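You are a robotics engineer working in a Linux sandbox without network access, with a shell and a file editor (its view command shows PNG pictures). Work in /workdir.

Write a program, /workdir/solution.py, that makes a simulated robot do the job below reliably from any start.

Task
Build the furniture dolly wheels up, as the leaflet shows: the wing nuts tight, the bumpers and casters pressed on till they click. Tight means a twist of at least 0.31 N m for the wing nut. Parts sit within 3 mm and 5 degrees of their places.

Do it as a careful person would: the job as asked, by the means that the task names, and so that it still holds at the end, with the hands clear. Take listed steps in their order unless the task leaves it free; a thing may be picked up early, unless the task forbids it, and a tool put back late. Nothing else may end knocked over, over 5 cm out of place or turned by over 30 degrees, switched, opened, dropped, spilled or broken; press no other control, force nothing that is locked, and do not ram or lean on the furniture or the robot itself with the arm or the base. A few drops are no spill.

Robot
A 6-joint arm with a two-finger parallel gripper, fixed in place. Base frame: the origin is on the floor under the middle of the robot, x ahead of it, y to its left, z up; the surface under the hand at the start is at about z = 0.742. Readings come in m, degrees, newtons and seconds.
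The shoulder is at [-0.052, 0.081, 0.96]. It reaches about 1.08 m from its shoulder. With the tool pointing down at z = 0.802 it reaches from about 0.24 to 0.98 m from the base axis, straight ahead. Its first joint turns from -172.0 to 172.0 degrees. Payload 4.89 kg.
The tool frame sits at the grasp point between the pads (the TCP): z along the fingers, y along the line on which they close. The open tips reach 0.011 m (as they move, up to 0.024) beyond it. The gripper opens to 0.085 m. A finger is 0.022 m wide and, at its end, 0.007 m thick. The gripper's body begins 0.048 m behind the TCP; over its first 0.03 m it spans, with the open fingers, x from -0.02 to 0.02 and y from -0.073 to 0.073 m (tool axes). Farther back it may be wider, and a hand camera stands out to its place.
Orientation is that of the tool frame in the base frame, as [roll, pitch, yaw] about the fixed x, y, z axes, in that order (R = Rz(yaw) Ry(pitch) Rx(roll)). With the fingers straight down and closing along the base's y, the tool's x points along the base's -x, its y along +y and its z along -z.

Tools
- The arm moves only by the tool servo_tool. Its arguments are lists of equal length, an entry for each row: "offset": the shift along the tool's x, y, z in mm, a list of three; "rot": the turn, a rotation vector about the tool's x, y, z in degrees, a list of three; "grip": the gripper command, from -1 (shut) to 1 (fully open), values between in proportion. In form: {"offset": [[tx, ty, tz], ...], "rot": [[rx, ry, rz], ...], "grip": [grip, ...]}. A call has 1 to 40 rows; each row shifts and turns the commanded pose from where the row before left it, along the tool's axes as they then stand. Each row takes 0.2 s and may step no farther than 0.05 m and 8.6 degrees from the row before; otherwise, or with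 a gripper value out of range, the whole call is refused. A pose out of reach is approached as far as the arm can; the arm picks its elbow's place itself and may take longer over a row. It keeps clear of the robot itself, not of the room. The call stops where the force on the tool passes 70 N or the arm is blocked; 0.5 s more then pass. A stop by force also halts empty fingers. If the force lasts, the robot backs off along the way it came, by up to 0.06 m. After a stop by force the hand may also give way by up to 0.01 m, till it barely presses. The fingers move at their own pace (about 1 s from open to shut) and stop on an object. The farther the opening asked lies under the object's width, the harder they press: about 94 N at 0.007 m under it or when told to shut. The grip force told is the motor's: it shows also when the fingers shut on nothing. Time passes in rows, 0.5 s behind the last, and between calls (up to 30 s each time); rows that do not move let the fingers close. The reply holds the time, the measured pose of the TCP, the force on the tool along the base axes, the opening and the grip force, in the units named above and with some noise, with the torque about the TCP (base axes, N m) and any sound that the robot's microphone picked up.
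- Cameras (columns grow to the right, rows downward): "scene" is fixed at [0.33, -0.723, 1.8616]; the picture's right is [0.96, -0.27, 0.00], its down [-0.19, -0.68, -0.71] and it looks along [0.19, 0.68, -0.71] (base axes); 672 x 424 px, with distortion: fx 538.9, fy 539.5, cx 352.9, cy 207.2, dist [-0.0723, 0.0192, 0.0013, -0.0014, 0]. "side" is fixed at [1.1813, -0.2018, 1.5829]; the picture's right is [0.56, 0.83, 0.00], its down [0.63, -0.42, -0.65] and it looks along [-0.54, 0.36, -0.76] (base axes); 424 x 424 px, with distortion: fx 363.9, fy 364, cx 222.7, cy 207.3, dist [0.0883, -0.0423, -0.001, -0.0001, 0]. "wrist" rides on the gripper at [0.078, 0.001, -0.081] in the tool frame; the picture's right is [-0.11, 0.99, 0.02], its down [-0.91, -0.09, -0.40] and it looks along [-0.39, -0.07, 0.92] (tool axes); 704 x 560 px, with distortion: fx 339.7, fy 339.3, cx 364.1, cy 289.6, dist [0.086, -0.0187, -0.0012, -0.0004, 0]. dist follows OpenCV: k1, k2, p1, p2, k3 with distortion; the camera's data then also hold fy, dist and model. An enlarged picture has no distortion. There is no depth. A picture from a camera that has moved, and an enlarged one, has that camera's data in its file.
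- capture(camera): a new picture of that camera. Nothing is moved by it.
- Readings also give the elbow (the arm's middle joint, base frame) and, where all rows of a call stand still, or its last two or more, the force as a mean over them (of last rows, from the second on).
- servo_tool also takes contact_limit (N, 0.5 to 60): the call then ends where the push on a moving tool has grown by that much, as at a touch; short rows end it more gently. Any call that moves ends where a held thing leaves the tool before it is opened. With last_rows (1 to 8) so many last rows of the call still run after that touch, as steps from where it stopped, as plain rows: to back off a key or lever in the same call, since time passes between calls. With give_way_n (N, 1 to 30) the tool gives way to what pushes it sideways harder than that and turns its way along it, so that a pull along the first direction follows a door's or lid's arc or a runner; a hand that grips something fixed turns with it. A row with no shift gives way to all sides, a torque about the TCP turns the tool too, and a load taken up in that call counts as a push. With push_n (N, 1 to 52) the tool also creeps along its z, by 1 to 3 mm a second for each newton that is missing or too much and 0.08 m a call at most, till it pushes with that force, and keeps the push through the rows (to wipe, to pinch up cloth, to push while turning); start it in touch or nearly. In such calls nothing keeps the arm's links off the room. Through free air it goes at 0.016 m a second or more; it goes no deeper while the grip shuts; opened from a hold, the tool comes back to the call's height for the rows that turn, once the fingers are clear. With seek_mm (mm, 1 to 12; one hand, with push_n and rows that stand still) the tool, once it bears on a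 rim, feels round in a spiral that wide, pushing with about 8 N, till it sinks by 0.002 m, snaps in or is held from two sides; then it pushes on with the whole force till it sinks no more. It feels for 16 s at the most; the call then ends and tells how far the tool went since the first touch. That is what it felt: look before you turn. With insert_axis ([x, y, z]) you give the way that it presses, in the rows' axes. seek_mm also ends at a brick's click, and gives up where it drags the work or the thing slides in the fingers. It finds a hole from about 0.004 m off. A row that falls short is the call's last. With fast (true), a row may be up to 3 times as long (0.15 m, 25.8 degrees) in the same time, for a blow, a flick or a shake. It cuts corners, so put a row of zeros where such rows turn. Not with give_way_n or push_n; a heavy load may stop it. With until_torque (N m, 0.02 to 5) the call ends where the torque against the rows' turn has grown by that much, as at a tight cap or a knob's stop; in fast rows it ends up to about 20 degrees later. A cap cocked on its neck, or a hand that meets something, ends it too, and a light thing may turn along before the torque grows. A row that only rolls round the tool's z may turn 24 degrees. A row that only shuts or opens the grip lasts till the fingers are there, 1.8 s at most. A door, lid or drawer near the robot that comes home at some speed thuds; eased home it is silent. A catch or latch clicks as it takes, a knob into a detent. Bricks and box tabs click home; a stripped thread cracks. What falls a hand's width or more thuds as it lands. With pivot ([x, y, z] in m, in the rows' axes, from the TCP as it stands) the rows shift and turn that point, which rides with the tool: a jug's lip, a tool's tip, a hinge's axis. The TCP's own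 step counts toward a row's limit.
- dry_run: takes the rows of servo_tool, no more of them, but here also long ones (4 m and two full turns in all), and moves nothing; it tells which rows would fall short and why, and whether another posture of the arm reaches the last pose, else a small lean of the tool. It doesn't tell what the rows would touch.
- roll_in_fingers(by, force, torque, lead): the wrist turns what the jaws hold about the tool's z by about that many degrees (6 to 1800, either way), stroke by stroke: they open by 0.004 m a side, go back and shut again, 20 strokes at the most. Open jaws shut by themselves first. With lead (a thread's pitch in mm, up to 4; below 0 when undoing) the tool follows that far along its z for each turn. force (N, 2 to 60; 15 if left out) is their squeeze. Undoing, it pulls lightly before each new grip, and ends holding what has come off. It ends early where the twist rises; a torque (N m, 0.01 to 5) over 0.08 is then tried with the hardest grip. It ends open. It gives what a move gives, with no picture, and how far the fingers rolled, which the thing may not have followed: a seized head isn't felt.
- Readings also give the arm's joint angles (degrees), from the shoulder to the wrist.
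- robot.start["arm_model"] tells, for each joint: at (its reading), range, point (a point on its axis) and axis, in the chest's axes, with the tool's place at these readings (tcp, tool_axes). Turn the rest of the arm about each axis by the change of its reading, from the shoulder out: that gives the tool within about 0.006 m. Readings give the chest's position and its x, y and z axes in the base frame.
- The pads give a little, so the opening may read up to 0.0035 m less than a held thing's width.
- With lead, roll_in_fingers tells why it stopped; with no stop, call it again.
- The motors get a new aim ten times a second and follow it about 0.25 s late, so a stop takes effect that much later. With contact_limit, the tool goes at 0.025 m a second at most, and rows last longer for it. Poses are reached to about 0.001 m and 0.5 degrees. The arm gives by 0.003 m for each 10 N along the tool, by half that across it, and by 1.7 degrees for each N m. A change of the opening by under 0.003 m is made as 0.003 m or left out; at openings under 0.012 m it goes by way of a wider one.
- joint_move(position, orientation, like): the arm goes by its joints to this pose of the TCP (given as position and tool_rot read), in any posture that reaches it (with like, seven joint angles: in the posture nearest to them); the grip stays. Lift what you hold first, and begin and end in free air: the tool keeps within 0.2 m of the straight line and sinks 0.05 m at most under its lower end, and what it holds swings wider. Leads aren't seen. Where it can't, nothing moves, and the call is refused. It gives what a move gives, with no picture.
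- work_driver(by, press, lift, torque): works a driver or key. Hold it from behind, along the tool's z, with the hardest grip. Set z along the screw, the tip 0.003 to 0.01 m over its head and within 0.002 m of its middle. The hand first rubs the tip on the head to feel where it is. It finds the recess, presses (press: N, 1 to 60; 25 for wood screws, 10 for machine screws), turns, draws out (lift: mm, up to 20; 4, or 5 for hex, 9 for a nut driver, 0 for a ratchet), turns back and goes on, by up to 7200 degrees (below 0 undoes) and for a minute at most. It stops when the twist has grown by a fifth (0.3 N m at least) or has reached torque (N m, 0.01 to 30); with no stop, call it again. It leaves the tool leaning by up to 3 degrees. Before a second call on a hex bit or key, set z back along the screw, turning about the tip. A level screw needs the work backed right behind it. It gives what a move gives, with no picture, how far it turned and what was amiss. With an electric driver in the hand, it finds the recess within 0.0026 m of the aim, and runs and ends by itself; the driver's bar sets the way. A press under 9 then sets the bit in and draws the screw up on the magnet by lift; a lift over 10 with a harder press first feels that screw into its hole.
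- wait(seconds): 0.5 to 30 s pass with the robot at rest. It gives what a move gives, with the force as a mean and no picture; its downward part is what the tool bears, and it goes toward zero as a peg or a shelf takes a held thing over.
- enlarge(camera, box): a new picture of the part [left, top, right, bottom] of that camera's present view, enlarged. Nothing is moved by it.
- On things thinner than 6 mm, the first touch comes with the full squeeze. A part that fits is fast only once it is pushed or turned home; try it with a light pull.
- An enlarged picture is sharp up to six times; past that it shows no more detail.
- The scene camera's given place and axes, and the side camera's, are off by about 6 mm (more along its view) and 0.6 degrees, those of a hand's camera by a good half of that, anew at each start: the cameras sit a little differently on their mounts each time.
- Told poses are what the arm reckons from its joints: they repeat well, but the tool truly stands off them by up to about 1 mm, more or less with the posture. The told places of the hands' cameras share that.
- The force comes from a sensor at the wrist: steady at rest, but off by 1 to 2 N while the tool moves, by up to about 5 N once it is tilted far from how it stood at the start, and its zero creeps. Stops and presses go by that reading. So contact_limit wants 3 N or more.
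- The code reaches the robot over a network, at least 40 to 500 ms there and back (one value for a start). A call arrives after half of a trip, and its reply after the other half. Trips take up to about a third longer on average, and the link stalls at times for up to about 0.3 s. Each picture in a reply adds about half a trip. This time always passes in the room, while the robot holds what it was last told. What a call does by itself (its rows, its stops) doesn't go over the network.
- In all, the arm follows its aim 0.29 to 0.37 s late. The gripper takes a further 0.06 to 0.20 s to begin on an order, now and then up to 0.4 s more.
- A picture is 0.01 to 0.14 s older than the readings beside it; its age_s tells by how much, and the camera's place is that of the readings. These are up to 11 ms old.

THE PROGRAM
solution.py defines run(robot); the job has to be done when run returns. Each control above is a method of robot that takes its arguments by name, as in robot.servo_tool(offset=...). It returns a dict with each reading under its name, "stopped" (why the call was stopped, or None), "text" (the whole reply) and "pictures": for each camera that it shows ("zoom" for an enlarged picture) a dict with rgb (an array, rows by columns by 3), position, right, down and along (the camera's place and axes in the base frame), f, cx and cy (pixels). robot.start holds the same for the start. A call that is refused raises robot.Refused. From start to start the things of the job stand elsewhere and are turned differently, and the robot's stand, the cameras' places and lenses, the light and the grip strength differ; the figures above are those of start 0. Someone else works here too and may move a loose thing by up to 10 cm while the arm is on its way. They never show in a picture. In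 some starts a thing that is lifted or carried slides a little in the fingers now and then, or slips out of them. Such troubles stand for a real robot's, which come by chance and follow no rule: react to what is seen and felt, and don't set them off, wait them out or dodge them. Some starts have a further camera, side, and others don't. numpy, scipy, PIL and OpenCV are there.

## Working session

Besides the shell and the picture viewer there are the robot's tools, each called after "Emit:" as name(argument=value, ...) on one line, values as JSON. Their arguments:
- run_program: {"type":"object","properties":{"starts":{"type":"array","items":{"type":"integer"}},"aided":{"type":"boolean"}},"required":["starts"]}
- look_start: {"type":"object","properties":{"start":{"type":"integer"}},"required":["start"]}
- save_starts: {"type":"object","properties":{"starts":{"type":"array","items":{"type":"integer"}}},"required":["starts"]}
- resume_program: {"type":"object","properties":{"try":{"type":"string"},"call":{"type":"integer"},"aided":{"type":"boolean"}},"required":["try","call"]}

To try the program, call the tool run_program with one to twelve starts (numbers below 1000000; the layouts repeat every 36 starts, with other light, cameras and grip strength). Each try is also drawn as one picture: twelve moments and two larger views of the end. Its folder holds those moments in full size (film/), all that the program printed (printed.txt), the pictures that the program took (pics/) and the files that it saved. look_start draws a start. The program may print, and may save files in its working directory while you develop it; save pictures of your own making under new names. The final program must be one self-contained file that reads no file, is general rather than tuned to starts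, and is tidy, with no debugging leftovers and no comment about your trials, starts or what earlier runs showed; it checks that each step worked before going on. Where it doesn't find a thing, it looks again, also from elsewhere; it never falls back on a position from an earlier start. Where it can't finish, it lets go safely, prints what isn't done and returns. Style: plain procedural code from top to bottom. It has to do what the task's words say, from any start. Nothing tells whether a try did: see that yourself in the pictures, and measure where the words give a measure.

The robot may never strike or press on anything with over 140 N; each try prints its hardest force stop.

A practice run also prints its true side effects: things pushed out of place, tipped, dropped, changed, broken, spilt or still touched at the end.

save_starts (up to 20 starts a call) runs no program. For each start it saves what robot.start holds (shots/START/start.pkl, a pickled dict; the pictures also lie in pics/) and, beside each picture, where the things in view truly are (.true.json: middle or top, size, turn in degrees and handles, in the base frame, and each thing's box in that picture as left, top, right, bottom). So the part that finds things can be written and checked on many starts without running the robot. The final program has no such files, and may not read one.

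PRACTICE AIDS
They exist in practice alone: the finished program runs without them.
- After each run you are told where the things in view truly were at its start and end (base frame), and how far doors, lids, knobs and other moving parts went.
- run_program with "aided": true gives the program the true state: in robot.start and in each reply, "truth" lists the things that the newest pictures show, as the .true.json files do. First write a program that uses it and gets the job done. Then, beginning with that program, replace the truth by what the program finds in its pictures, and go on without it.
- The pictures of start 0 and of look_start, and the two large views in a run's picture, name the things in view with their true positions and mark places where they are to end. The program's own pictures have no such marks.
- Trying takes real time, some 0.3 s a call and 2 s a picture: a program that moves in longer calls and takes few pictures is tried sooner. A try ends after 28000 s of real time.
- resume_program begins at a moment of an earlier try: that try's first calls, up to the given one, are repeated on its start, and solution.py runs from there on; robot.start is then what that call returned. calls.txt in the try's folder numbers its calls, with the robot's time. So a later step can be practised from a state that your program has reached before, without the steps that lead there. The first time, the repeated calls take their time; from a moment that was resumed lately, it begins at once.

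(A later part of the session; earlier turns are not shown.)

Emit:
run_program(starts=[1,3,5,6,8,9,12,14,15,16,17,18])

```text
start 1: the program ran to its end; ended at 2330 s after 1006 calls; force stops 0; side effects: none; picture: runs/021_start1/film.png
truly, at the start (base frame, m): caster batten middle [0.406, 0.547, 0.76], turned 17.0 degrees; caster batten middle [0.341, 0.628, 0.76], turned 15.0 degrees; washer middle [0.622, -0.048, 0.768], turned 107.0 degrees; washer middle [0.695, -0.008, 0.768], turned -59.0 degrees; washer middle [0.765, 0.031, 0.768], turned -71.0 degrees; washer middle [0.836, 0.067, 0.768], turned -73.0 degrees; corner bumper middle [0.328, 0.391, 0.755], turned -149.0 degrees; wing nut middle [0.901, -0.067, 0.758], turned -55.0 degrees; caster middle [0.586, 0.018, 0.785], turned -62.0 degrees; corner bumper middle [0.576, 0.846, 0.755], turned -175.0 degrees; wing nut middle [0.996, 0.088, 0.758], turned -73.0 degrees; caster middle [0.658, 0.057, 0.785], turned -62.0 degrees; corner bumper middle [0.503, 0.743, 0.755], turned -90.0 degrees; wing nut middle [0.719, -0.172, 0.758], turned 89.0 degrees; caster middle [0.501, 0.087, 0.762], turned 20.0 degrees; corner bumper middle [0.361, 0.808, 0.755], turned -106.0 degrees
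truly, at the end (base frame, m): caster batten middle [0.626, 0.356, 0.778], turned -60.0 degrees; caster batten middle [0.517, 0.292, 0.778], turned -60.0 degrees; washer middle [0.601, 0.398, 0.79], turned 160.0 degrees; washer middle [0.493, 0.334, 0.79], turned -3.0 degrees; washer middle [0.65, 0.314, 0.79], turned -46.0 degrees; washer middle [0.542, 0.249, 0.79], turned -59.0 degrees; corner bumper middle [0.759, 0.227, 0.773], turned 172.0 degrees; wing nut middle [0.492, 0.334, 0.802], turned -135.0 degrees; caster middle [0.693, 0.241, 0.806], turned -60.0 degrees; corner bumper middle [0.384, 0.421, 0.773], turned 176.0 degrees; wing nut middle [0.542, 0.25, 0.802], turned 25.0 degrees; caster middle [0.453, 0.401, 0.806], turned -59.0 degrees; corner bumper middle [0.578, 0.535, 0.773], turned -102.0 degrees; wing nut middle [0.601, 0.398, 0.802], turned 37.0 degrees; caster middle [0.585, 0.177, 0.806], turned -60.0 degrees; corner bumper middle [0.565, 0.112, 0.773], turned -167.0 degrees
276 the batten is not where it was seen.
735 the caster slipped out of the fingers.
1006 The dolly is built.

start 3: the program ran to its end; ended at 2213 s after 1000 calls; force stops 0; side effects: none; picture: runs/021_start3/film.png
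truly, at the start (base frame, m): caster batten middle [0.337, 0.641, 0.752], turned 40.0 degrees; caster batten middle [0.287, 0.766, 0.752], turned 36.0 degrees; washer middle [0.672, 0.125, 0.761], turned -58.0 degrees; washer middle [0.734, 0.182, 0.761], turned 131.0 degrees; washer middle [0.797, 0.239, 0.761], turned 130.0 degrees; washer middle [0.86, 0.296, 0.761], turned -32.0 degrees; corner bumper middle [0.291, 0.48, 0.747], turned -133.0 degrees; wing nut middle [0.852, 0.038, 0.75], turned 44.0 degrees; caster middle [0.381, 0.357, 0.755], turned -164.0 degrees; corner bumper middle [0.12, 0.784, 0.747], turned -177.0 degrees; wing nut middle [0.761, 0.013, 0.75], turned -69.0 degrees; caster middle [1.004, 0.211, 0.755], turned 78.0 degrees; corner bumper middle [0.471, 0.795, 0.747], turned -70.0 degrees; wing nut middle [0.524, 0.22, 0.75], turned 108.0 degrees; caster middle [0.785, 0.509, 0.755], turned 10.0 degrees; corner bumper middle [0.157, 0.873, 0.747], turned -32.0 degrees
truly, at the end (base frame, m): caster batten middle [0.58, 0.524, 0.771], turned -47.0 degrees; caster batten middle [0.483, 0.435, 0.771], turned -47.0 degrees; washer middle [0.544, 0.562, 0.784], turned -21.0 degrees; washer middle [0.448, 0.472, 0.784], turned 172.0 degrees; washer middle [0.614, 0.487, 0.784], turned 146.0 degrees; washer middle [0.518, 0.398, 0.784], turned 0.0 degrees; corner bumper middle [0.744, 0.423, 0.766], turned -160.0 degrees; wing nut middle [0.614, 0.487, 0.797], turned 68.0 degrees; caster middle [0.382, 0.358, 0.755], turned -163.0 degrees; corner bumper middle [0.572, 0.263, 0.766], turned 126.0 degrees; wing nut middle [0.448, 0.472, 0.797], turned 73.0 degrees; caster middle [1.004, 0.211, 0.755], turned 78.0 degrees; corner bumper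 middle [0.318, 0.536, 0.766], turned -77.0 degrees; wing nut middle [0.544, 0.562, 0.797], turned -99.0 degrees; caster middle [0.785, 0.509, 0.755], turned 10.0 degrees; corner bumper middle [0.49, 0.696, 0.766], turned -10.0 degrees
391 the batten slipped out of the fingers.
429 the batten slipped out of the fingers.
434 the batten is not on its place.
448 the batten slipped out of the fingers.
457 the batten is not where it was seen.
642 the nut slipped out of the fingers.
647 the nut is not on its place.
779 the nut is not where it was seen.
996 the hand has no free way.
996 Giving up: debug limit.
1000 Not done: 1 x nut, 4 x caster.

start 5: the program ran to its end; ended at 1478 s after 848 calls; force stops 0; side effects: none; picture: runs/021_start5/film.png
truly, at the start (base frame, m): caster batten middle [0.319, 0.651, 0.747], turned 39.0 degrees; caster batten middle [0.239, 0.707, 0.747], turned 45.0 degrees; washer middle [0.544, 0.059, 0.755], turned 140.0 degrees; washer middle [0.607, 0.114, 0.755], turned -73.0 degrees; washer middle [0.668, 0.166, 0.755], turned 116.0 degrees; washer middle [0.731, 0.219, 0.755], turned 133.0 degrees; corner bumper middle [0.404, 0.886, 0.741], turned -111.0 degrees; wing nut middle [0.777, 0.073, 0.744], turned 6.0 degrees; caster middle [0.706, -0.013, 0.749], turned 41.0 degrees; corner bumper middle [0.196, 0.486, 0.741], turned -163.0 degrees; wing nut middle [0.581, -0.006, 0.753], turned -34.0 degrees; caster middle [0.557, 0.17, 0.772], turned -55.0 degrees; corner bumper middle [0.319, 0.869, 0.741], turned -38.0 degrees; wing nut middle [0.681, -0.09, 0.744], turned -51.0 degrees; caster middle [0.422, 0.189, 0.749], turned -160.0 degrees; corner bumper middle [0.245, 0.894, 0.741], turned 33.0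 degrees
truly, at the end (base frame, m): caster batten middle [0.506, 0.463, 0.765], turned -55.0 degrees; caster batten middle [0.401, 0.389, 0.765], turned -55.0 degrees; washer middle [0.477, 0.502, 0.777], turned -174.0 degrees; washer middle [0.373, 0.429, 0.777], turned -27.0 degrees; washer middle [0.534, 0.422, 0.777], turned 148.0 degrees; washer middle [0.431, 0.349, 0.777], turned 146.0 degrees; corner bumper middle [0.257, 0.507, 0.76], turned -115.0 degrees; wing nut middle [0.534, 0.423, 0.789], turned -85.0 degrees; caster middle [0.479, 0.279, 0.793], turned -54.0 degrees; corner bumper middle [0.651, 0.345, 0.76], turned 134.0 degrees; wing nut middle [0.477, 0.503, 0.79], turned -67.0 degrees; caster middle [0.584, 0.353, 0.793], turned -54.0 degrees; corner bumper middle [0.465, 0.213, 0.76], turned -83.0 degrees; wing nut middle [0.373, 0.429, 0.79], turned -70.0 degrees; caster middle [0.432, 0.567, 0.793], turned -54.0 degrees; corner bumper middle [0.442, 0.639, 0.76], turned 7.0 degrees
848 The dolly is built.

start 6: the program ran to its end; ended at 3651 s after 1370 calls; force stops 0; side effects: none; picture: runs/021_start6/film.png
truly, at the start (base frame, m): caster batten middle [0.524, 0.347, 0.757], turned 25.0 degrees; caster batten middle [0.628, 0.654, 0.757], turned -87.0 degrees; washer middle [0.559, -0.233, 0.765], turned -78.0 degrees; washer middle [0.634, -0.218, 0.765], turned -78.0 degrees; washer middle [0.71, -0.202, 0.765], turned -78.0 degrees; washer middle [0.785, -0.186, 0.765], turned -78.0 degrees; corner bumper middle [0.505, 0.442, 0.753], turned 152.0 degrees; wing nut middle [0.536, -0.374, 0.755], turned -54.0 degrees; caster middle [0.425, -0.03, 0.76], turned 112.0 degrees; corner bumper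 middle [0.497, 0.585, 0.753], turned -85.0 degrees; wing nut middle [0.749, -0.254, 0.763], turned 168.0 degrees; caster middle [0.93, -0.242, 0.76], turned 48.0 degrees; corner bumper middle [0.415, 0.624, 0.753], turned 168.0 degrees; wing nut middle [0.829, -0.085, 0.755], turned -76.0 degrees; caster middle [0.666, -0.416, 0.76], turned 3.0 degrees; corner bumper middle [0.751, 0.406, 0.753], turned 80.0 degrees
truly, at the end (base frame, m): caster batten middle [0.65, 0.12, 0.775], turned -79.0 degrees; caster batten middle [0.532, 0.096, 0.775], turned 102.0 degrees; washer middle [0.64, 0.164, 0.786], turned -39.0 degrees; washer middle [0.523, 0.141, 0.786], turned -49.0 degrees; washer middle [0.658, 0.073, 0.786], turned -49.0 degrees; washer middle [0.541, 0.05, 0.786], turned -71.0 degrees; corner bumper middle [0.729, -0.038, 0.77], turned 79.0 degrees; wing nut middle [0.64, 0.164, 0.798], turned -66.0 degrees; caster middle [0.508, 0.213, 0.801], turned -79.0 degrees; corner bumper middle [0.662, 0.294, 0.77], turned -112.0 degrees; wing nut middle [0.658, 0.074, 0.798], turned 126.0 degrees; caster middle [0.626, 0.237, 0.801], turned -79.0 degrees; corner bumper middle [0.519, -0.08, 0.77], turned 100.0 degrees; wing nut middle [0.541, 0.05, 0.798], turned -57.0 degrees; caster middle [0.675, -0.004, 0.801], turned -78.0 degrees; corner bumper middle [0.453, 0.252, 0.77], turned 42.0 degrees
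295 the bumper slipped out of the fingers.
300 the bumper is not on its place.
398 the batten slipped out of the fingers.
1370 The dolly is built.

start 8: the program ran to its end; ended at 2195 s after 922 calls; force stops 0; side effects: none; picture: runs/021_start8/film.png
truly, at the start (base frame, m): caster batten middle [0.534, 0.538, 0.754], turned 26.0 degrees; caster batten middle [0.663, 0.74, 0.754], turned -147.0 degrees; washer middle [0.733, -0.018, 0.762], turned 123.0 degrees; washer middle [0.802, 0.024, 0.762], turned 123.0 degrees; washer middle [0.871, 0.065, 0.762], turned 137.0 degrees; washer middle [0.941, 0.108, 0.762], turned -39.0 degrees; corner bumper middle [0.454, 0.583, 0.749], turned -41.0 degrees; wing nut middle [0.628, 0.079, 0.752], turned 82.0 degrees; caster middle [1.022, 0.212, 0.757], turned 67.0 degrees; corner bumper middle [0.416, 0.786, 0.749], turned 60.0 degrees; wing nut middle [0.894, -0.02, 0.76], turned 46.0 degrees; caster middle [0.764, 0.087, 0.779], turned -59.0 degrees; corner bumper middle [0.359, 0.627, 0.749], turned 2.0 degrees; wing nut middle [0.665, -0.04, 0.752], turned -67.0 degrees; caster middle [0.817, 0.424, 0.757], turned 17.0 degrees; corner bumper middle [0.605, 0.833, 0.749], turned 131.0 degrees
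truly, at the end (base frame, m): caster batten middle [0.727, 0.37, 0.772], turned -60.0 degrees; caster batten middle [0.62, 0.307, 0.772], turned 120.0 degrees; washer middle [0.703, 0.412, 0.784], turned 163.0 degrees; washer middle [0.595, 0.348, 0.784], turned -173.0 degrees; washer middle [0.752, 0.328, 0.784], turned 146.0 degrees; washer middle [0.644, 0.265, 0.784], turned -29.0 degrees; corner bumper middle [0.666, 0.128, 0.767], turned -90.0 degrees; wing nut middle [0.703, 0.412, 0.796], turned 40.0 degrees; caster middle [1.022, 0.212, 0.757], turned 67.0 degrees; corner bumper middle [0.681, 0.548, 0.767], turned 79.0 degrees; wing nut middle [0.644, 0.265, 0.796], turned -140.0 degrees; caster middle [0.794, 0.255, 0.799], turned -59.0 degrees; corner bumper middle [0.86, 0.241, 0.767], turned -48.0 degrees; wing nut middle [0.595, 0.349, 0.796], turned -122.0 degrees; caster middle [0.687, 0.193, 0.799], turned -60.0 degrees; corner bumper middle [0.487, 0.435, 0.767], turned 121.0 degrees
920 No caster is found that the hand can take.
922 Not done: 1 x caster.

start 9: the program ran to its end; ended at 1917 s after 954 calls; force stops 0; side effects: none; picture: runs/021_start9/film.png
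truly, at the start (base frame, m): caster batten middle [0.409, 0.648, 0.761], turned 36.0 degrees; caster batten middle [0.394, 0.783, 0.761], turned -142.0 degrees; washer middle [0.7, 0.132, 0.769], turned 119.0 degrees; washer middle [0.766, 0.18, 0.769], turned 113.0 degrees; washer middle [0.832, 0.226, 0.769], turned 113.0 degrees; washer middle [0.9, 0.275, 0.769], turned -70.0 degrees; corner bumper middle [0.167, 0.79, 0.755], turned -84.0 degrees; wing nut middle [0.776, -0.046, 0.758], turned -13.0 degrees; caster middle [0.443, 0.385, 0.763], turned 56.0 degrees; corner bumper middle [0.23, 0.673, 0.755], turned 168.0 degrees; wing nut middle [0.846, 0.024, 0.758], turned -50.0 degrees; caster middle [0.96, 0.092, 0.763], turned -53.0 degrees; corner bumper middle [0.328, 0.832, 0.755], turned 87.0 degrees; wing nut middle [1.043, 0.366, 0.758], turned 112.0 degrees; caster middle [0.94, 0.401, 0.763], turned 17.0 degrees; corner bumper middle [0.57, 0.79, 0.755], turned 13.0 degrees
truly, at the end (base frame, m): caster batten middle [0.644, 0.51, 0.779], turned -51.0 degrees; caster batten middle [0.545, 0.429, 0.779], turned 129.0 degrees; washer middle [0.613, 0.547, 0.791], turned 151.0 degrees; washer middle [0.514, 0.467, 0.791], turned 140.0 degrees; washer middle [0.675, 0.471, 0.791], turned 140.0 degrees; washer middle [0.576, 0.39, 0.791], turned -39.0 degrees; corner bumper middle [0.62, 0.257, 0.774], turned -158.0 degrees; wing nut middle [0.613, 0.547, 0.804], turned -173.0 degrees; caster middle [0.729, 0.404, 0.807], turned -51.0 degrees; corner bumper middle [0.797, 0.4, 0.774], turned 127.0 degrees; wing nut middle [0.514, 0.467, 0.804], turned 178.0 degrees; caster middle [0.629, 0.324, 0.807], turned -51.0 degrees; corner bumper middle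 [0.57, 0.681, 0.774], turned 78.0 degrees; wing nut middle [0.576, 0.39, 0.804], turned -6.0 degrees; caster middle [0.465, 0.529, 0.807], turned -51.0 degrees; corner bumper middle [0.392, 0.538, 0.774], turned 8.0 degrees
898 the caster slipped out of the fingers.
903 the caster is not on its place.
954 The dolly is built.

start 12: the program ran to its end; ended at 1840 s after 959 calls; force stops 0; side effects: none; picture: runs/021_start12/film.png
truly, at the start (base frame, m): caster batten middle [0.398, 0.69, 0.759], turned 28.0 degrees; caster batten middle [0.285, 0.731, 0.759], turned 35.0 degrees; washer middle [0.616, 0.08, 0.768], turned 143.0 degrees; washer middle [0.677, 0.138, 0.768], turned 131.0 degrees; washer middle [0.737, 0.2, 0.768], turned 134.0 degrees; washer middle [0.799, 0.26, 0.768], turned 138.0 degrees; corner bumper middle [0.093, 0.731, 0.754], turned 85.0 degrees; wing nut middle [0.768, 0.012, 0.757], turned -155.0 degrees; caster middle [0.457, 0.196, 0.762], turned -103.0 degrees; corner bumper middle [0.231, 0.814, 0.754], turned -39.0 degrees; wing nut middle [0.679, 0.031, 0.766], turned 41.0 degrees; caster middle [0.689, 0.536, 0.762], turned -141.0 degrees; corner bumper middle [0.317, 0.837, 0.754], turned 12.0 degrees; wing nut middle [0.697, -0.066, 0.757], turned -173.0 degrees; caster middle [0.828, 0.078, 0.762], turned 130.0 degrees; corner bumper middle [0.454, 0.895, 0.754], turned 124.0 degrees
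truly, at the end (base frame, m): caster batten middle [0.447, 0.416, 0.778], turned -55.0 degrees; caster batten middle [0.553, 0.492, 0.778], turned -55.0 degrees; washer middle [0.525, 0.532, 0.791], turned -174.0 degrees; washer middle [0.417, 0.457, 0.791], turned 172.0 degrees; washer middle [0.583, 0.449, 0.791], turned 162.0 degrees; washer middle [0.475, 0.374, 0.791], turned 147.0 degrees; corner bumper middle [0.703, 0.368, 0.773], turned -42.0 degrees; wing nut middle [0.417, 0.457, 0.804], turned 14.0 degrees; caster middle [0.634, 0.378, 0.807], turned -55.0 degrees; corner bumper middle [0.511, 0.233, 0.773], turned -103.0 degrees; wing nut middle [0.583, 0.449, 0.804], turned -177.0 degrees; caster middle [0.478, 0.6, 0.807], turned -55.0 degrees; corner bumper middle [0.489, 0.673, 0.773], turned 27.0 degrees; wing nut middle [0.524, 0.533, 0.804], turned 12.0 degrees; caster middle [0.527, 0.302, 0.807], turned -55.0 degrees; corner bumper middle [0.297, 0.538, 0.773], turned 119.0 degrees
161 the bumper is not where it was seen.
333 the batten slipped out of the fingers.
338 the batten is not on its place.
771 the caster slipped out of the fingers.
959 The dolly is built.

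start 14: the program ran to its end; ended at 1657 s after 663 calls; force stops 0; side effects: none; picture: runs/021_start14/film.png
truly, at the start (base frame, m): caster batten middle [0.208, 0.743, 0.757], turned 52.0 degrees; caster batten middle [0.094, 0.729, 0.757], turned 52.0 degrees; washer middle [0.643, 0.251, 0.765], turned -34.0 degrees; washer middle [0.686, 0.323, 0.765], turned 133.0 degrees; washer middle [0.729, 0.398, 0.765], turned -40.0 degrees; washer middle [0.774, 0.471, 0.765], turned -11.0 degrees; corner bumper middle [0.203, 0.48, 0.751], turned 115.0 degrees; wing nut middle [0.809, 0.155, 0.755], turned -98.0 degrees; caster middle [0.504, 0.328, 0.773], turned 25.0 degrees; corner bumper middle [0.06, 0.931, 0.751], turned 133.0 degrees; wing nut middle [0.664, 0.287, 0.763], turned 144.0 degrees; caster middle [0.876, 0.285, 0.76], turned -31.0 degrees; corner bumper middle [0.212, 0.963, 0.751], turned -59.0 degrees; wing nut middle [0.865, 0.44, 0.763], turned 18.0 degrees; caster middle [0.476, 0.75, 0.76], turned -92.0 degrees; corner bumper middle [0.017, 0.814, 0.751], turned 165.0 degrees
truly, at the end (base frame, m): caster batten middle [0.387, 0.505, 0.776], turned -32.0 degrees; caster batten middle [0.457, 0.618, 0.776], turned -32.0 degrees; washer middle [0.413, 0.646, 0.789], turned 2.0 degrees; washer middle [0.342, 0.532, 0.789], turned 166.0 degrees; washer middle [0.501, 0.591, 0.789], turned -22.0 degrees; washer middle [0.653, 0.48, 0.77], turned -16.0 degrees; corner bumper middle [0.646, 0.562, 0.771], turned 74.0 degrees; wing nut middle [0.809, 0.155, 0.755], turned -98.0 degrees; caster middle [0.561, 0.706, 0.76], turned 138.0 degrees; corner bumper middle [0.325, 0.763, 0.771], turned 103.0 degrees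; wing nut middle [0.664, 0.287, 0.763], turned 144.0 degrees; caster middle [0.876, 0.285, 0.76], turned -31.0 degrees; corner bumper middle [0.198, 0.561, 0.771], turned -71.0 degrees; wing nut middle [0.865, 0.44, 0.763], turned 18.0 degrees; caster middle [0.476, 0.75, 0.76], turned -92.0 degrees; corner bumper middle [0.519, 0.36, 0.771], turned 101.0 degrees
264 the hand has no free way.
539 the washer slipped out of the fingers.
544 the washer is not on its place.
562 the fingers did not shut on the washer.
582 the fingers did not shut on the washer.
601 the fingers did not shut on the washer.
621 the fingers did not shut on the washer.
640 the fingers did not shut on the washer.
660 the fingers did not shut on the washer.
660 Giving up: debug limit.
663 Not done: 1 x washer, 4 x nut, 4 x caster.

start 15: the program ran to its end; ended at 1565 s after 960 calls; force stops 0; side effects: none; picture: runs/021_start15/film.png
truly, at the start (base frame, m): caster batten middle [0.627, 0.253, 0.757], turned 5.0 degrees; caster batten middle [0.604, 0.323, 0.757], turned 5.0 degrees; washer middle [0.512, -0.363, 0.765], turned 108.0 degrees; washer middle [0.593, -0.35, 0.765], turned -61.0 degrees; washer middle [0.672, -0.336, 0.765], turned -76.0 degrees; washer middle [0.752, -0.321, 0.765], turned 99.0 degrees; corner bumper middle [0.675, 0.527, 0.752], turned -169.0 degrees; wing nut middle [0.509, -0.486, 0.755], turned -21.0 degrees; caster middle [0.457, -0.189, 0.759], turned 114.0 degrees; corner bumper middle [0.499, 0.402, 0.752], turned 103.0 degrees; wing nut middle [0.59, -0.521, 0.755], turned 40.0 degrees; caster middle [0.705, -0.511, 0.759], turned 11.0 degrees; corner bumper middle [0.418, 0.495, 0.752], turned -170.0 degrees;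 wing nut middle [0.888, -0.28, 0.755], turned -104.0 degrees; caster middle [0.8, 0.082, 0.759], turned 47.0 degrees; corner bumper middle [0.787, 0.426, 0.752], turned 81.0 degrees
truly, at the end (base frame, m): caster batten middle [0.668, 0.0, 0.775], turned -74.0 degrees; caster batten middle [0.548, -0.034, 0.775], turned -75.0 degrees; washer middle [0.655, 0.046, 0.787], turned 155.0 degrees; washer middle [0.534, 0.013, 0.787], turned -30.0 degrees; washer middle [0.68, -0.046, 0.787], turned -59.0 degrees; washer middle [0.56, -0.08, 0.787], turned 115.0 degrees; corner bumper middle [0.668, 0.183, 0.77], turned 166.0 degrees; wing nut middle [0.655, 0.046, 0.799], turned 163.0 degrees; caster middle [0.703, -0.127, 0.802], turned -74.0 degrees; corner bumper middle [0.762, -0.157, 0.77], turned 48.0 degrees; wing nut middle [0.535, 0.013, 0.799], turned -19.0 degrees; caster middle [0.705, -0.511, 0.759], turned 11.0 degrees; corner bumper middle [0.547, -0.217, 0.77], turned 95.0 degrees; wing nut middle [0.56, -0.08, 0.799], turned -28.0 degrees; caster middle [0.611, 0.303, 0.759], turned -78.0 degrees; corner bumper middle [0.453, 0.124, 0.77], turned 66.0 degrees
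704 the deck is not to be seen.
729 the deck is not to be seen.
754 the deck is not to be seen.
826 the deck is not to be seen.
851 the deck is not to be seen.
876 the deck is not to be seen.
901 the deck is not to be seen.
926 the deck is not to be seen.
951 the deck is not to be seen.
951 Giving up: debug limit.
960 Not done: 2 x caster.

start 16: the program ran to its end; ended at 1534 s after 798 calls; force stops 0; side effects: none; picture: runs/021_start16/film.png
truly, at the start (base frame, m): caster batten middle [0.377, 0.461, 0.752], turned 36.0 degrees; caster batten middle [0.535, 0.674, 0.752], turned 29.0 degrees; washer middle [0.646, -0.097, 0.76], turned -55.0 degrees; washer middle [0.716, -0.053, 0.76], turned 142.0 degrees; washer middle [0.785, -0.008, 0.76], turned 137.0 degrees; washer middle [0.856, 0.036, 0.76], turned 125.0 degrees; corner bumper middle [0.271, 0.586, 0.747], turned -115.0 degrees; wing nut middle [0.926, -0.108, 0.75], turned 111.0 degrees; caster middle [0.754, -0.223, 0.755], turned -17.0 degrees; corner bumper middle [0.212, 0.527, 0.747], turned -112.0 degrees; wing nut middle [0.977, 0.056, 0.75], turned -23.0 degrees; caster middle [0.675, 0.011, 0.778], turned -57.0 degrees; corner bumper middle [0.413, 0.753, 0.747], turned -8.0 degrees; wing nut middle [0.792, -0.151, 0.75], turned 17.0 degrees; caster middle [0.788, 0.279, 0.755], turned -75.0 degrees; corner bumper middle [0.192, 0.647, 0.747], turned -97.0 degrees
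truly, at the end (base frame, m): caster batten middle [0.614, 0.309, 0.77], turned -61.0 degrees; caster batten middle [0.504, 0.247, 0.77], turned -61.0 degrees; washer middle [0.591, 0.353, 0.783], turned -4.0 degrees; washer middle [0.479, 0.29, 0.783], turned -174.0 degrees; washer middle [0.639, 0.267, 0.783], turned 167.0 degrees; washer middle [0.528, 0.204, 0.783], turned 142.0 degrees; corner bumper middle [0.548, 0.064, 0.765], turned 174.0 degrees; wing nut middle [0.639, 0.266, 0.795], turned 122.0 degrees; caster middle [0.552, 0.421, 0.798], turned -61.0 degrees; corner bumper middle [0.747, 0.176, 0.765], turned -173.0 degrees; wing nut middle [0.528, 0.204, 0.795], turned -56.0 degrees; caster middle [0.68, 0.191, 0.798], turned -60.0 degrees; corner bumper middle [0.371, 0.38, 0.765], turned -29.0 degrees; wing nut middle [0.59, 0.352, 0.795], turned -37.0 degrees; caster middle [0.441, 0.359, 0.798], turned -60.0 degrees; corner bumper middle [0.57, 0.492, 0.765], turned -128.0 degrees
798 The dolly is built.

start 17: the program ran to its end; ended at 1228 s after 839 calls; force stops 0; side effects: none; picture: runs/021_start17/film.png
truly, at the start (base frame, m): caster batten middle [0.395, 0.597, 0.757], turned 52.0 degrees; caster batten middle [0.36, 0.7, 0.757], turned 56.0 degrees; washer middle [0.687, 0.096, 0.764], turned -29.0 degrees; washer middle [0.744, 0.149, 0.764], turned -50.0 degrees; washer middle [0.803, 0.201, 0.764], turned -64.0 degrees; washer middle [0.86, 0.253, 0.764], turned -45.0 degrees; corner bumper middle [0.163, 0.756, 0.752], turned -116.0 degrees; wing nut middle [0.871, 0.083, 0.755], turned 26.0 degrees; caster middle [0.639, 0.149, 0.781], turned -47.0 degrees; corner bumper middle [0.124,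 0.671, 0.752], turned -83.0 degrees; wing nut middle [0.936, 0.118, 0.755], turned 22.0 degrees; caster middle [1.005, 0.161, 0.759], turned -11.0 degrees; corner bumper middle [0.511, 0.883, 0.752], turned 43.0 degrees; wing nut middle [0.843, -0.009, 0.755], turned -95.0 degrees; caster middle [0.514, 0.225, 0.759], turned 13.0 degrees; corner bumper middle [0.21, 0.67, 0.752], turned 35.0 degrees
truly, at the end (base frame, m): caster batten middle [0.604, 0.469, 0.774], turned -43.0 degrees; caster batten middle [0.523, 0.38, 0.774], turned -42.0 degrees; washer middle [0.57, 0.501, 0.786], turned 23.0 degrees; washer middle [0.489, 0.413, 0.786], turned -17.0 degrees; washer middle [0.639, 0.438, 0.786], turned -43.0 degrees; washer middle [0.558, 0.349, 0.786], turned -43.0 degrees; corner bumper middle [0.511, 0.62, 0.769], turned -150.0 degrees; wing nut middle [0.639, 0.438, 0.797], turned 21.0 degrees; caster middle [0.698, 0.382, 0.8], turned -43.0 degrees; corner bumper middle [0.763, 0.389, 0.769], turned -123.0 degrees; wing nut middle [0.557, 0.349, 0.797], turned 13.0 degrees; caster middle [0.516, 0.551, 0.8], turned -42.0 degrees; corner bumper middle [0.365, 0.461, 0.769], turned 20.0 degrees; wing nut middle [0.489, 0.412, 0.797], turned 26.0 degrees; caster middle [0.617, 0.294, 0.8], turned -43.0 degrees; corner bumper middle [0.617, 0.23, 0.769], turned -24.0 degrees
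146 the bumper slipped out of the fingers.
151 the bumper is not on its place.
839 The dolly is built.

start 18: the program ran to its end; ended at 5035 s after 1673 calls; force stops 0; side effects: none; picture: runs/021_start18/film.png
truly, at the start (base frame, m): caster batten middle [0.491, 0.569, 0.752], turned -157.0 degrees; caster batten middle [0.31, 0.589, 0.752], turned 15.0 degrees; washer middle [0.609, -0.046, 0.76], turned -70.0 degrees; washer middle [0.678, -0.014, 0.76], turned -58.0 degrees; washer middle [0.747, 0.02, 0.76], turned 124.0 degrees; washer middle [0.816, 0.054, 0.76], turned 119.0 degrees; corner bumper middle [0.315, 0.449, 0.747], turned -32.0 degrees; wing nut middle [0.766, -0.121, 0.75], turned -66.0 degrees; caster middle [0.693, -0.181, 0.755], turned 136.0 degrees; corner bumper middle [0.33, 0.722, 0.747], turned -69.0 degrees; wing nut middle [0.935, -0.045, 0.75], turned 115.0 degrees; caster middle [1.002, -0.026, 0.755], turned -179.0 degrees; corner bumper middle [0.496, 0.713, 0.747], turned 0.0 degrees; wing nut middle [0.776, 0.396, 0.75], turned -32.0 degrees; caster middle [0.453, 0.14, 0.755], turned -82.0 degrees; corner bumper middle [0.232, 0.674, 0.747], turned 52.0 degrees
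truly, at the end (base frame, m): caster batten middle [0.517, 0.256, 0.769], turned 126.0 degrees; caster batten middle [0.613, 0.326, 0.769], turned -54.0 degrees; washer middle [0.586, 0.363, 0.781], turned -31.0 degrees; washer middle [0.49, 0.292, 0.781], turned -18.0 degrees; washer middle [0.64, 0.289, 0.781], turned 144.0 degrees; washer middle [0.544, 0.218, 0.781], turned 127.0 degrees; corner bumper middle [0.752, 0.217, 0.765], turned -65.0 degrees; wing nut middle [0.586, 0.364, 0.792], turned -93.0 degrees; caster middle [0.688, 0.224, 0.795], turned -53.0 degrees; corner bumper middle [0.552, 0.491, 0.765], turned -94.0 degrees; wing nut middle [0.641, 0.289, 0.792], turned 74.0 degrees; caster middle [0.542, 0.423, 0.795], turned -54.0 degrees; corner bumper middle [0.379, 0.365, 0.765], turned -8.0 degrees; wing nut middle [0.49, 0.293, 0.792], turned -103.0 degrees; caster middle [0.446, 0.352, 0.795], turned -54.0 degrees; corner bumper middle [0.58, 0.091, 0.765], turned -29.0 degrees
1247 the fingers did not shut on the caster.
1673 The dolly is built.
```

```bash
cd /workdir && cat lg.sh && ./lg.sh 021_start15 640 760 200 | head -120
```

```text
#!/bin/bash
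# lg.sh run from to
awk -v a=$2 -v b=$3 '$1>=a && $1<=b' /workdir/runs/$1/log.txt | grep -v -e stroke -e checkpoint | sed 's/; the commanded pose.*\x27\]/]/; s/  */ /g' | cut -c1-${4:-150}
640 1048s on seat nut [-0. -0. 0.2] [-0.2 -0.1 -3.8] 0.93
640 1048s plan caster [ 133. -205. 16.] 50.18 10.37 1.5 [-38. 1. -2. 93.] [ 20. -90. -55. -25.]
643 1056s confirm caster [0. 0.5 0.5] [-0.8 0.2 0.2] 0.91
645 1057s confirm caster [0.1 0.1 0. ] [0. 0. 0.1] 0.91
647 1062s gripped caster 49.6 50.18 39.9 [-0.3 -0.1 0.4]
648 1062s in hand [-0.2 0.3 0. ] [0.2 0.2 0.2] [0.2 0.2 0.2] [ 0.2 -0.2 0. ] 0.95
651 1073s check grip [-0.2 -0. -0.2] [ 0.1 -0.3 -0. ] 0.89 49.6 -13.37
652 1073s check deck [-1.5 -3. 0. ] -0.34 0.62
653 1073s marks [[0.1, 0.9, 0.0, 0.56]]
655 1078s tip in [ 0.6 0.2 18.3] [-1.5 0.3 2.9]
656 1080s righted [ 0.1 0.5 17.4] [-0.9 2.2 2.9]
657 1083s slid on [-0.3 0.7 3.4] 21.07 4.0 [-0.8 0.9 2.6]
662 1092s check deck [1.1 2.1 0. ] 0.33 0.91
663 1092s on seat caster [-0. -0.1 1.1] [ 0. 0.3 -0.2] 0.77
663 1092s found caster [-128.4 -62.3 45.2] 1.0 1.0
663 1092s plan caster [-128. -62. 45.] 28.1 26.42 0.04 [-6. -0. 0. 9.] [-23. -0. -0. 52.]
666 1096s confirm caster [0.1 0.2 0. ] [ 0.3 -0. -0.1] 0.77
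668 1098s confirm caster [-0.1 0.1 0. ] [-0. 0. 0.1] 0.8
670 1103s gripped caster 28.0 28.1 41.2 [0.2 0.3 0.1]
671 1103s in hand [-0.1 -0.3 0.1] [-0.2 0.4 -0. ] [-0. -0. 0.1] [-0. -0.1 -0.1] 0.84
674 1108s check grip [-0.4 -0. 0.1] [ 0. -0.6 0.4] 0.92 28.0 0
675 1108s check deck [-0.2 -0.1 -0. ] 0.17 1.0
676 1108s marks [[0.8, 0.2, 0.0, 0.97]]
678 1115s slid on [-0. 0.5 1.1] 21.07 0.0 [-0.6 0.1 4.4]
680 1118s ! ['heard: snap'] [ 703.9 -127.4 827.9] [-6.1 1.6 22.6]
680 1118s press 22 [-5.2 1.6 18.1] [-0. 0.1 0.1] True
686 1127s check deck [-0.5 -0.4 -0. ] -0.09 0.96
687 1127s on seat caster [0.5 0.3 1. ] [-0.2 -0.1 -0. ] 0.82
687 1127s plan caster [-54. 202. 16.] 50.18 4.94 4.42 [ -5. -3. -1. -137.] [ 20. -90. -56. 5.]
690 1135s confirm caster [0.1 0.4 0.2] [-0.4 0.5 -0. ] 0.94
692 1136s confirm caster [0.1 0.2 0. ] [-0. 0. 0.1] 0.98
694 1142s gripped caster 50.0 50.18 39.8 [ 0. -0.6 0.7]
695 1142s in hand [-0.4 -0.3 0. ] [-0.4 0.1 -0.4] [ 0.1 -0.1 0.1] [-0.1 -0.1 0. ] 0.98
698 1149s check grip [-0.6 -0. -0.1] [ 0.1 -0.1 0. ] 0.93 50.0 -23.07
699 1149s check deck [-1. -0.8 0. ] -0.21 0.53
702 1155s deck again [ 0.2 -0.4 -0. ] 0.57
703 1155s deck again [ 9. -32.4 -0. ] 0.38
704 1155s deck again [-8. 29. -0.] 0.37
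704 1155s ## Trying again: the deck is not to be seen.
704 1155s aside [-159.7 251.8 18.6] [ 0. 1. -0.1] [ 4.5 3.3 -1. -0.5]
712 1169s found caster [-152. 253.8 16.6] -0.05 0.94
712 1169s plan caster [108. 196. 17.] 50.18 11.5 0.84 [-13. 3. -1. 55.] [ 20. -90. -56. -10.]
715 1176s confirm caster [ 0.2 0.3 -0. ] [0. 0. 0.2] 0.94
717 1177s confirm caster [-0. 0.1 0. ] [-0. -0. -0.] 0.92
719 1182s gripped caster 49.6 50.18 39.2 [-0.4 0.3 0.1]
720 1182s in hand [-0.2 -0.1 0.2] [-0.7 0.6 0.8] [-0.2 0.3 0.2] [ 0.2 0.2 -0. ] 0.94
723 1191s check grip [ 0.1 0. -0. ] [ 0.1 -0. -0. ] 0.91 49.6 -14.57
724 1191s check deck [-1.6 -1.3 0. ] -0.3 0.56
727 1197s deck again [-0.1 -0.2 -0. ] 0.57
728 1197s deck again [ 4.7 -17.5 -0. ] 0.44
729 1197s deck again [ 22.6 -82.5 -0. ] 0.31
729 1197s ## Trying again: the deck is not to be seen.
729 1197s aside [-309.9 11.9 18.6] [ 0. 1. -0.1] [16.6 2.6 -0.8 -2.5]
737 1212s found caster [-308.4 11.9 16. ] -0.03 0.93
737 1212s plan caster [-308. 12. 16.] 50.18 12.6 0.46 [16. 2. 1. -3.] [ 20. -90. -56. -10.]
740 1216s confirm caster [0.1 0.2 0.4] [1.5 0.2 0.2] 0.91
742 1218s confirm caster [ 0.1 -0.1 0. ] [ 0. -0. -0.] 0.94
744 1223s gripped caster 49.6 50.18 39.9 [ 0.4 -0.3 0. ]
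745 1223s in hand [-0.1 0. 0.1] [-0.7 -0.5 1. ] [-0.2 -0.1 0.1] [-0.2 0.1 0. ] 0.95
748 1230s check grip [-0.1 0. 0.3] [ 0.2 -0.1 -0. ] 0.94 49.6 -13.99
749 1230s check deck [-1. -1.7 0. ] -0.31 0.56
752 1236s deck again [-0.1 -0.3 -0. ] 0.57
753 1236s deck again [ 8.7 -32.3 -0. ] 0.39
754 1236s deck again [-8.2 29.1 -0. ] 0.37
754 1236s ## Trying again: the deck is not to be seen.
754 1236s aside [-309.9 11.9 18.6] [ 0. 1. -0.1] [16.5 2.6 -0.6 -2.3]
```

```bash
cd /workdir && cat pm.py && cat exp/rp.py && python3 pm.py 3 0.75 021_start15 652 699 701 702 724 675
```

```text
import sys; exec(open('/workdir/exp/rp.py').read())
# pm.py cols scale run call call ... [run call ...]
cols,sc=int(sys.argv[1]),float(sys.argv[2]); ims=[]
for a in sys.argv[3:]:
    if '_' in a: run=a; M=picmap(run); continue
    cs=[c for c in M if int(a.split('-')[0])<=c<=int(a.split('-')[-1])]
    for c in cs:
        im=cv2.resize(cv2.imread(M[c])[...,::-1],None,fx=sc,fy=sc,interpolation=cv2.INTER_AREA); cv2.putText(im,f'{run[4:]} {c}',(4,14),0,0.5,(255,255,0),1); ims.append(im)
save(ims,'/workdir/v/a.png',cols)
exec(open('/workdir/exp/off.py').read())
import os,re
def log(*a): print(*a)
def picmap(run):
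    R=f'/workdir/runs/{run}'
    calls=[int(l.split()[0]) for l in open(R+'/calls.txt') if 'enlarge' in l]
    files=sorted(glob.glob(R+'/pics/*_zoom.png'),key=lambda f:int(os.path.basename(f).split('_')[0]))
    return dict(zip(calls[len(calls)-len(files):],files))
def ck(run,call=10**6):
    cs=sorted(int(re.findall(r'ck(\d+)',f)[0]) for f in glob.glob(f'/workdir/runs/{run}/ck*.pkl')); c=max([c for c in cs if c<=call] or cs[:1])
    d=pickle.load(open(f'/workdir/runs/{run}/ck{c}.pkl','rb')); arm.clear(); world.clear(); arm.update(d['arm']); world.update(d['world']); build_shapes(world['scale']); upgrade(); return c
def picture(run,call):
    f=picmap(run)[call]; p=json.load(open(f[:-3]+'json')); p['rgb']=cv2.imread(f)[...,::-1].copy(); return p
def pview(run,call):
    p=picture(run,call); return sight(told_pose(p)@inv(arm['mount']),p)
```

View /workdir/v/a.png

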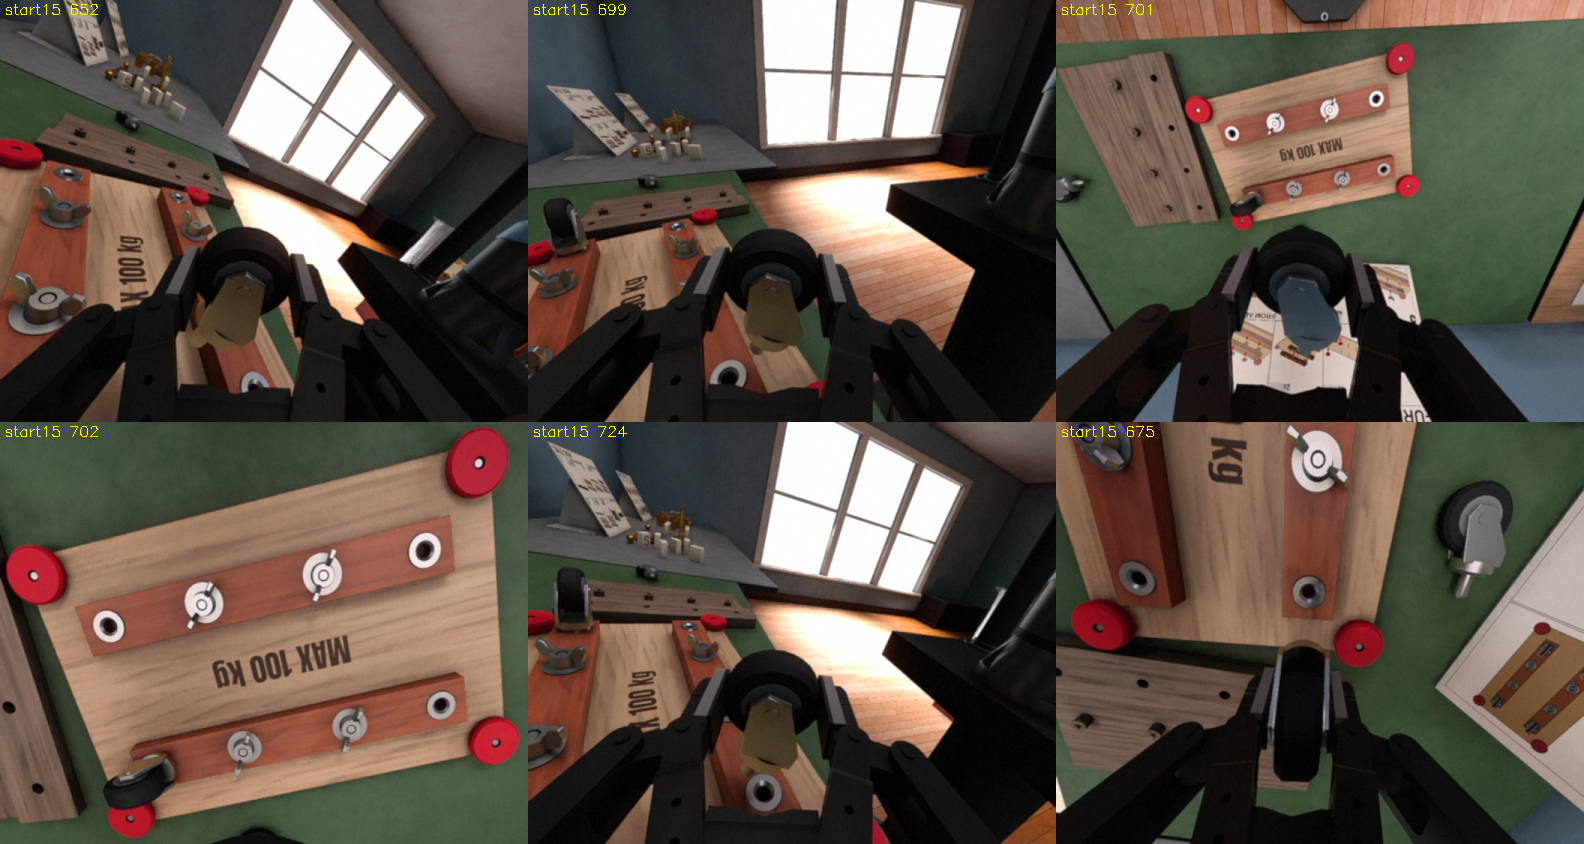

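```bash
cd /workdir && ./lg.sh 021_start8 1 140 160 | grep -e found -e rack -e lead -e inspect -e deck | head -50; echo; ./lg.sh 021_start8 760 922 200 | grep -v -e confirm -e check | tail -50
```

```text
27 38s deck [673.2 338.4 740.4] -59.6 100.92 [-0.3 1.4 -0.2] [-0.3 0.2 -0.2] 0.87
37 52s rack 0.79
39 52s found caster [258.5 -49.3 24.2] 1.0 0.89
42 52s found washer [ 337.2 -128.9 20.2] 1.0 1.0
43 52s found washer [336.2 -48.2 20.2] 1.0 0.98
44 52s found washer [335.2 32.6 20.2] 1.0 0.97
45 52s found washer [333.9 114.5 20.2] 1.0 0.89
51 52s found nut [ 200.8 -170.3 0. ] 1.0 0.96
52 52s found nut [ 321.8 -199.2 0. ] 1.0 0.91
56 52s found nut [420.6 8.4 8.1] 1.0 0.87
57 52s found nut [372.6 -94.9 8.1] 1.0 0.85
66 52s found caster [452.4 192.7 16.9] -0.05 0.68
78 71s rack 0.77
85 71s found washer [335.7 32.4 20.2] 1.0 0.99
86 71s found washer [334.5 114.4 20.2] 1.0 0.98
87 71s found batten [-243.2 -19.3 -0. ] 1.0 0.94
95 71s found caster [-15.1 167.2 16.6] -0.03 0.89
110 71s found bumper [-461.2 191.9 -0. ] 1.0 0.93
120 90s rack 0.37
121 90s found batten [-351.2 194.3 -0. ] 1.0 0.98
123 90s found bumper [-322.1 -65.2 -0. ] 1.0 0.99
130 90s found bumper [-407.7 -125.1 -0. ] 1.0 0.99
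138 90s found bumper [-516.7 4.5 -0. ] 1.0 0.96

807 2004s in hand [-0. -0.1 0.1] [ 0.1 0. -0.1] [-0.2 -0.5 0.4] [-0.4 0.1 -0. ] 0.93
812 2010s marks [[-0.6, 1.3, 0.0, 0.99]]
814 2014s tip in [ 0.4 0. 18.3] [ 2.7 3.2 -5.2]
815 2017s righted [-0.5 0.3 18. ] [ 2.5 2.9 -5.1]
816 2019s slid on [-0.9 -0.1 3. ] 21.19 4.0 [ 2.3 2.4 -5.5]
822 2028s on seat caster [-0.1 -0.2 1. ] [-0. 0.3 0.8] 0.79
822 2028s found caster [-129.1 -62.7 45.5] 1.0 1.0
822 2028s plan caster [-129. -63. 45.] 28.26 26.61 0.03 [28. -0. -0. -3.] [ 5. -0. 0. 65.]
829 2037s gripped caster 28.5 28.26 74.6 [ 0.1 -0.1 -0.3]
830 2037s in hand [-0.2 -0.2 0.1] [-0.4 0.2 -0.1] [-0.1 0. 0.2] [ 0.2 -0.2 0.1] 0.84
835 2043s marks [[1.1, 0.1, 0.0, 1.0]]
837 2049s slid on [0.1 0. 1.8] 21.19 0.0 [ 0.6 -0.2 6.7]
839 2052s press 22 [-3.4 0.4 19.4] [ 0.5 0. -0.3] False
840 2054s press 34 [-6.8 0.1 32.4] [ 0.5 0. -0.5] False
841 2056s ! ['heard: snap'] [687.8 191.5 825.9] [-7.6 -2.5 50. ]
841 2056s press 46 [-7.7 -1.9 43.1] [ 0.3 0.2 -1.5] True
848 2066s on seat caster [1. 0.1 1. ] [-0.1 -0.3 0.4] 0.82
848 2066s plan caster [450. 195. 17.] 32.3 9.95 15.32 [-3. 32. -7. 10.] False
855 2077s gripped caster 32.4 32.3 74.6 [0.4 0.1 0.3]
856 2077s in hand [-0.4 0.2 0.4] [-1.4 0.4 -0.1] [-0.8 0.3 0.3] [ 0.6 -0.3 0.1] 0.85
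858 2080s aside [-305. 25.3 18.7] [ 0. 1. -0.1] [39.4 32.4 7.8 -8. ]
866 2095s found caster [-305.9 24. 16. ] -0.02 0.91
866 2095s plan caster [-306. 24. 16.] 50.46 12.39 2.58 [ 44. -1. -2. 149.] [ 49. -90. -71. -25.]
873 2108s gripped caster 49.5 50.46 69.8 [-0.3 -0.3 1. ]
874 2108s in hand [-0.5 -0.2 0.2] [-0. 0.6 0.1] [0.1 0.4 0.2] [ 0.3 -0.1 0. ] 0.94
880 2120s marks [[-0.6, 0.5, 0.0, 1.0]]
882 2124s tip in [-0.5 0.6 23.8] [ 2.9 3.2 -3.7]
883 2128s righted [-1.6 -0.8 20.2] [ 2.8 3. -3.5]
884 2129s slid on [-1.7 -0.8 20.2] 21.19 4.0 [ 3.2 3.4 -3.6]
886 2134s slid on [ 0.2 0.5 19.8] 21.19 4.0 [ 2.4 3.5 -5.1]
888 2141s slid on [-0.5 -0.2 2.3] 21.19 4.0 [ 2.5 2.8 -5.2]
894 2152s on seat caster [-0. 0.1 1. ] [0. 0.3 0.3] 0.8
894 2152s found caster [-129.3 -62.5 45.5] 1.0 1.0
894 2152s plan caster [-129. -63. 45.] 28.26 26.61 0.03 [28. -0. 0. -2.] [28. -0. 0. 88.]
901 2161s gripped caster 27.9 28.26 75.1 [-0.4 -0.1 0.5]
902 2161s in hand [-0. -0.2 0.1] [-0.9 0.3 -0.2] [-0.1 -0.1 0.5] [ 0.2 -0.4 0.1] 0.79
907 2168s marks [[-0.0, -0.3, 0.0, 0.97]]
909 2173s slid on [0. 0.1 1.6] 21.19 0.0 [-0.1 -1.5 5.1]
911 2177s press 22 [-4.1 -3.1 15.9] [ 0.5 0. -0.3] False
912 2178s press 34 [-5.5 -3. 30.9] [ 0.5 -0.1 -0.4] False
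913 2180s ! ['heard: snap'] [664.2 476.8 826.5] [-5.4 -5.2 45.9]
913 2180s press 46 [-5.5 -3.7 40.9] [ 0.2 -0.6 -1.7] True
920 2190s on seat caster [-0.2 -0.3 1. ] [-0.1 -0.1 0.5] 0.8
920 2190s plan caster [-122. 323. 24.] None
920 2190s plan caster [-122. 323. 24.] None
920 2190s plan caster [-122. 323. 24.] None
920 2190s plan caster [-122. 323. 24.] None
920 2190s plan caster [-122. 323. 24.] None
920 2190s ## No caster is found that the hand can take.
922 2195s ## Not done: 1 x caster.
```

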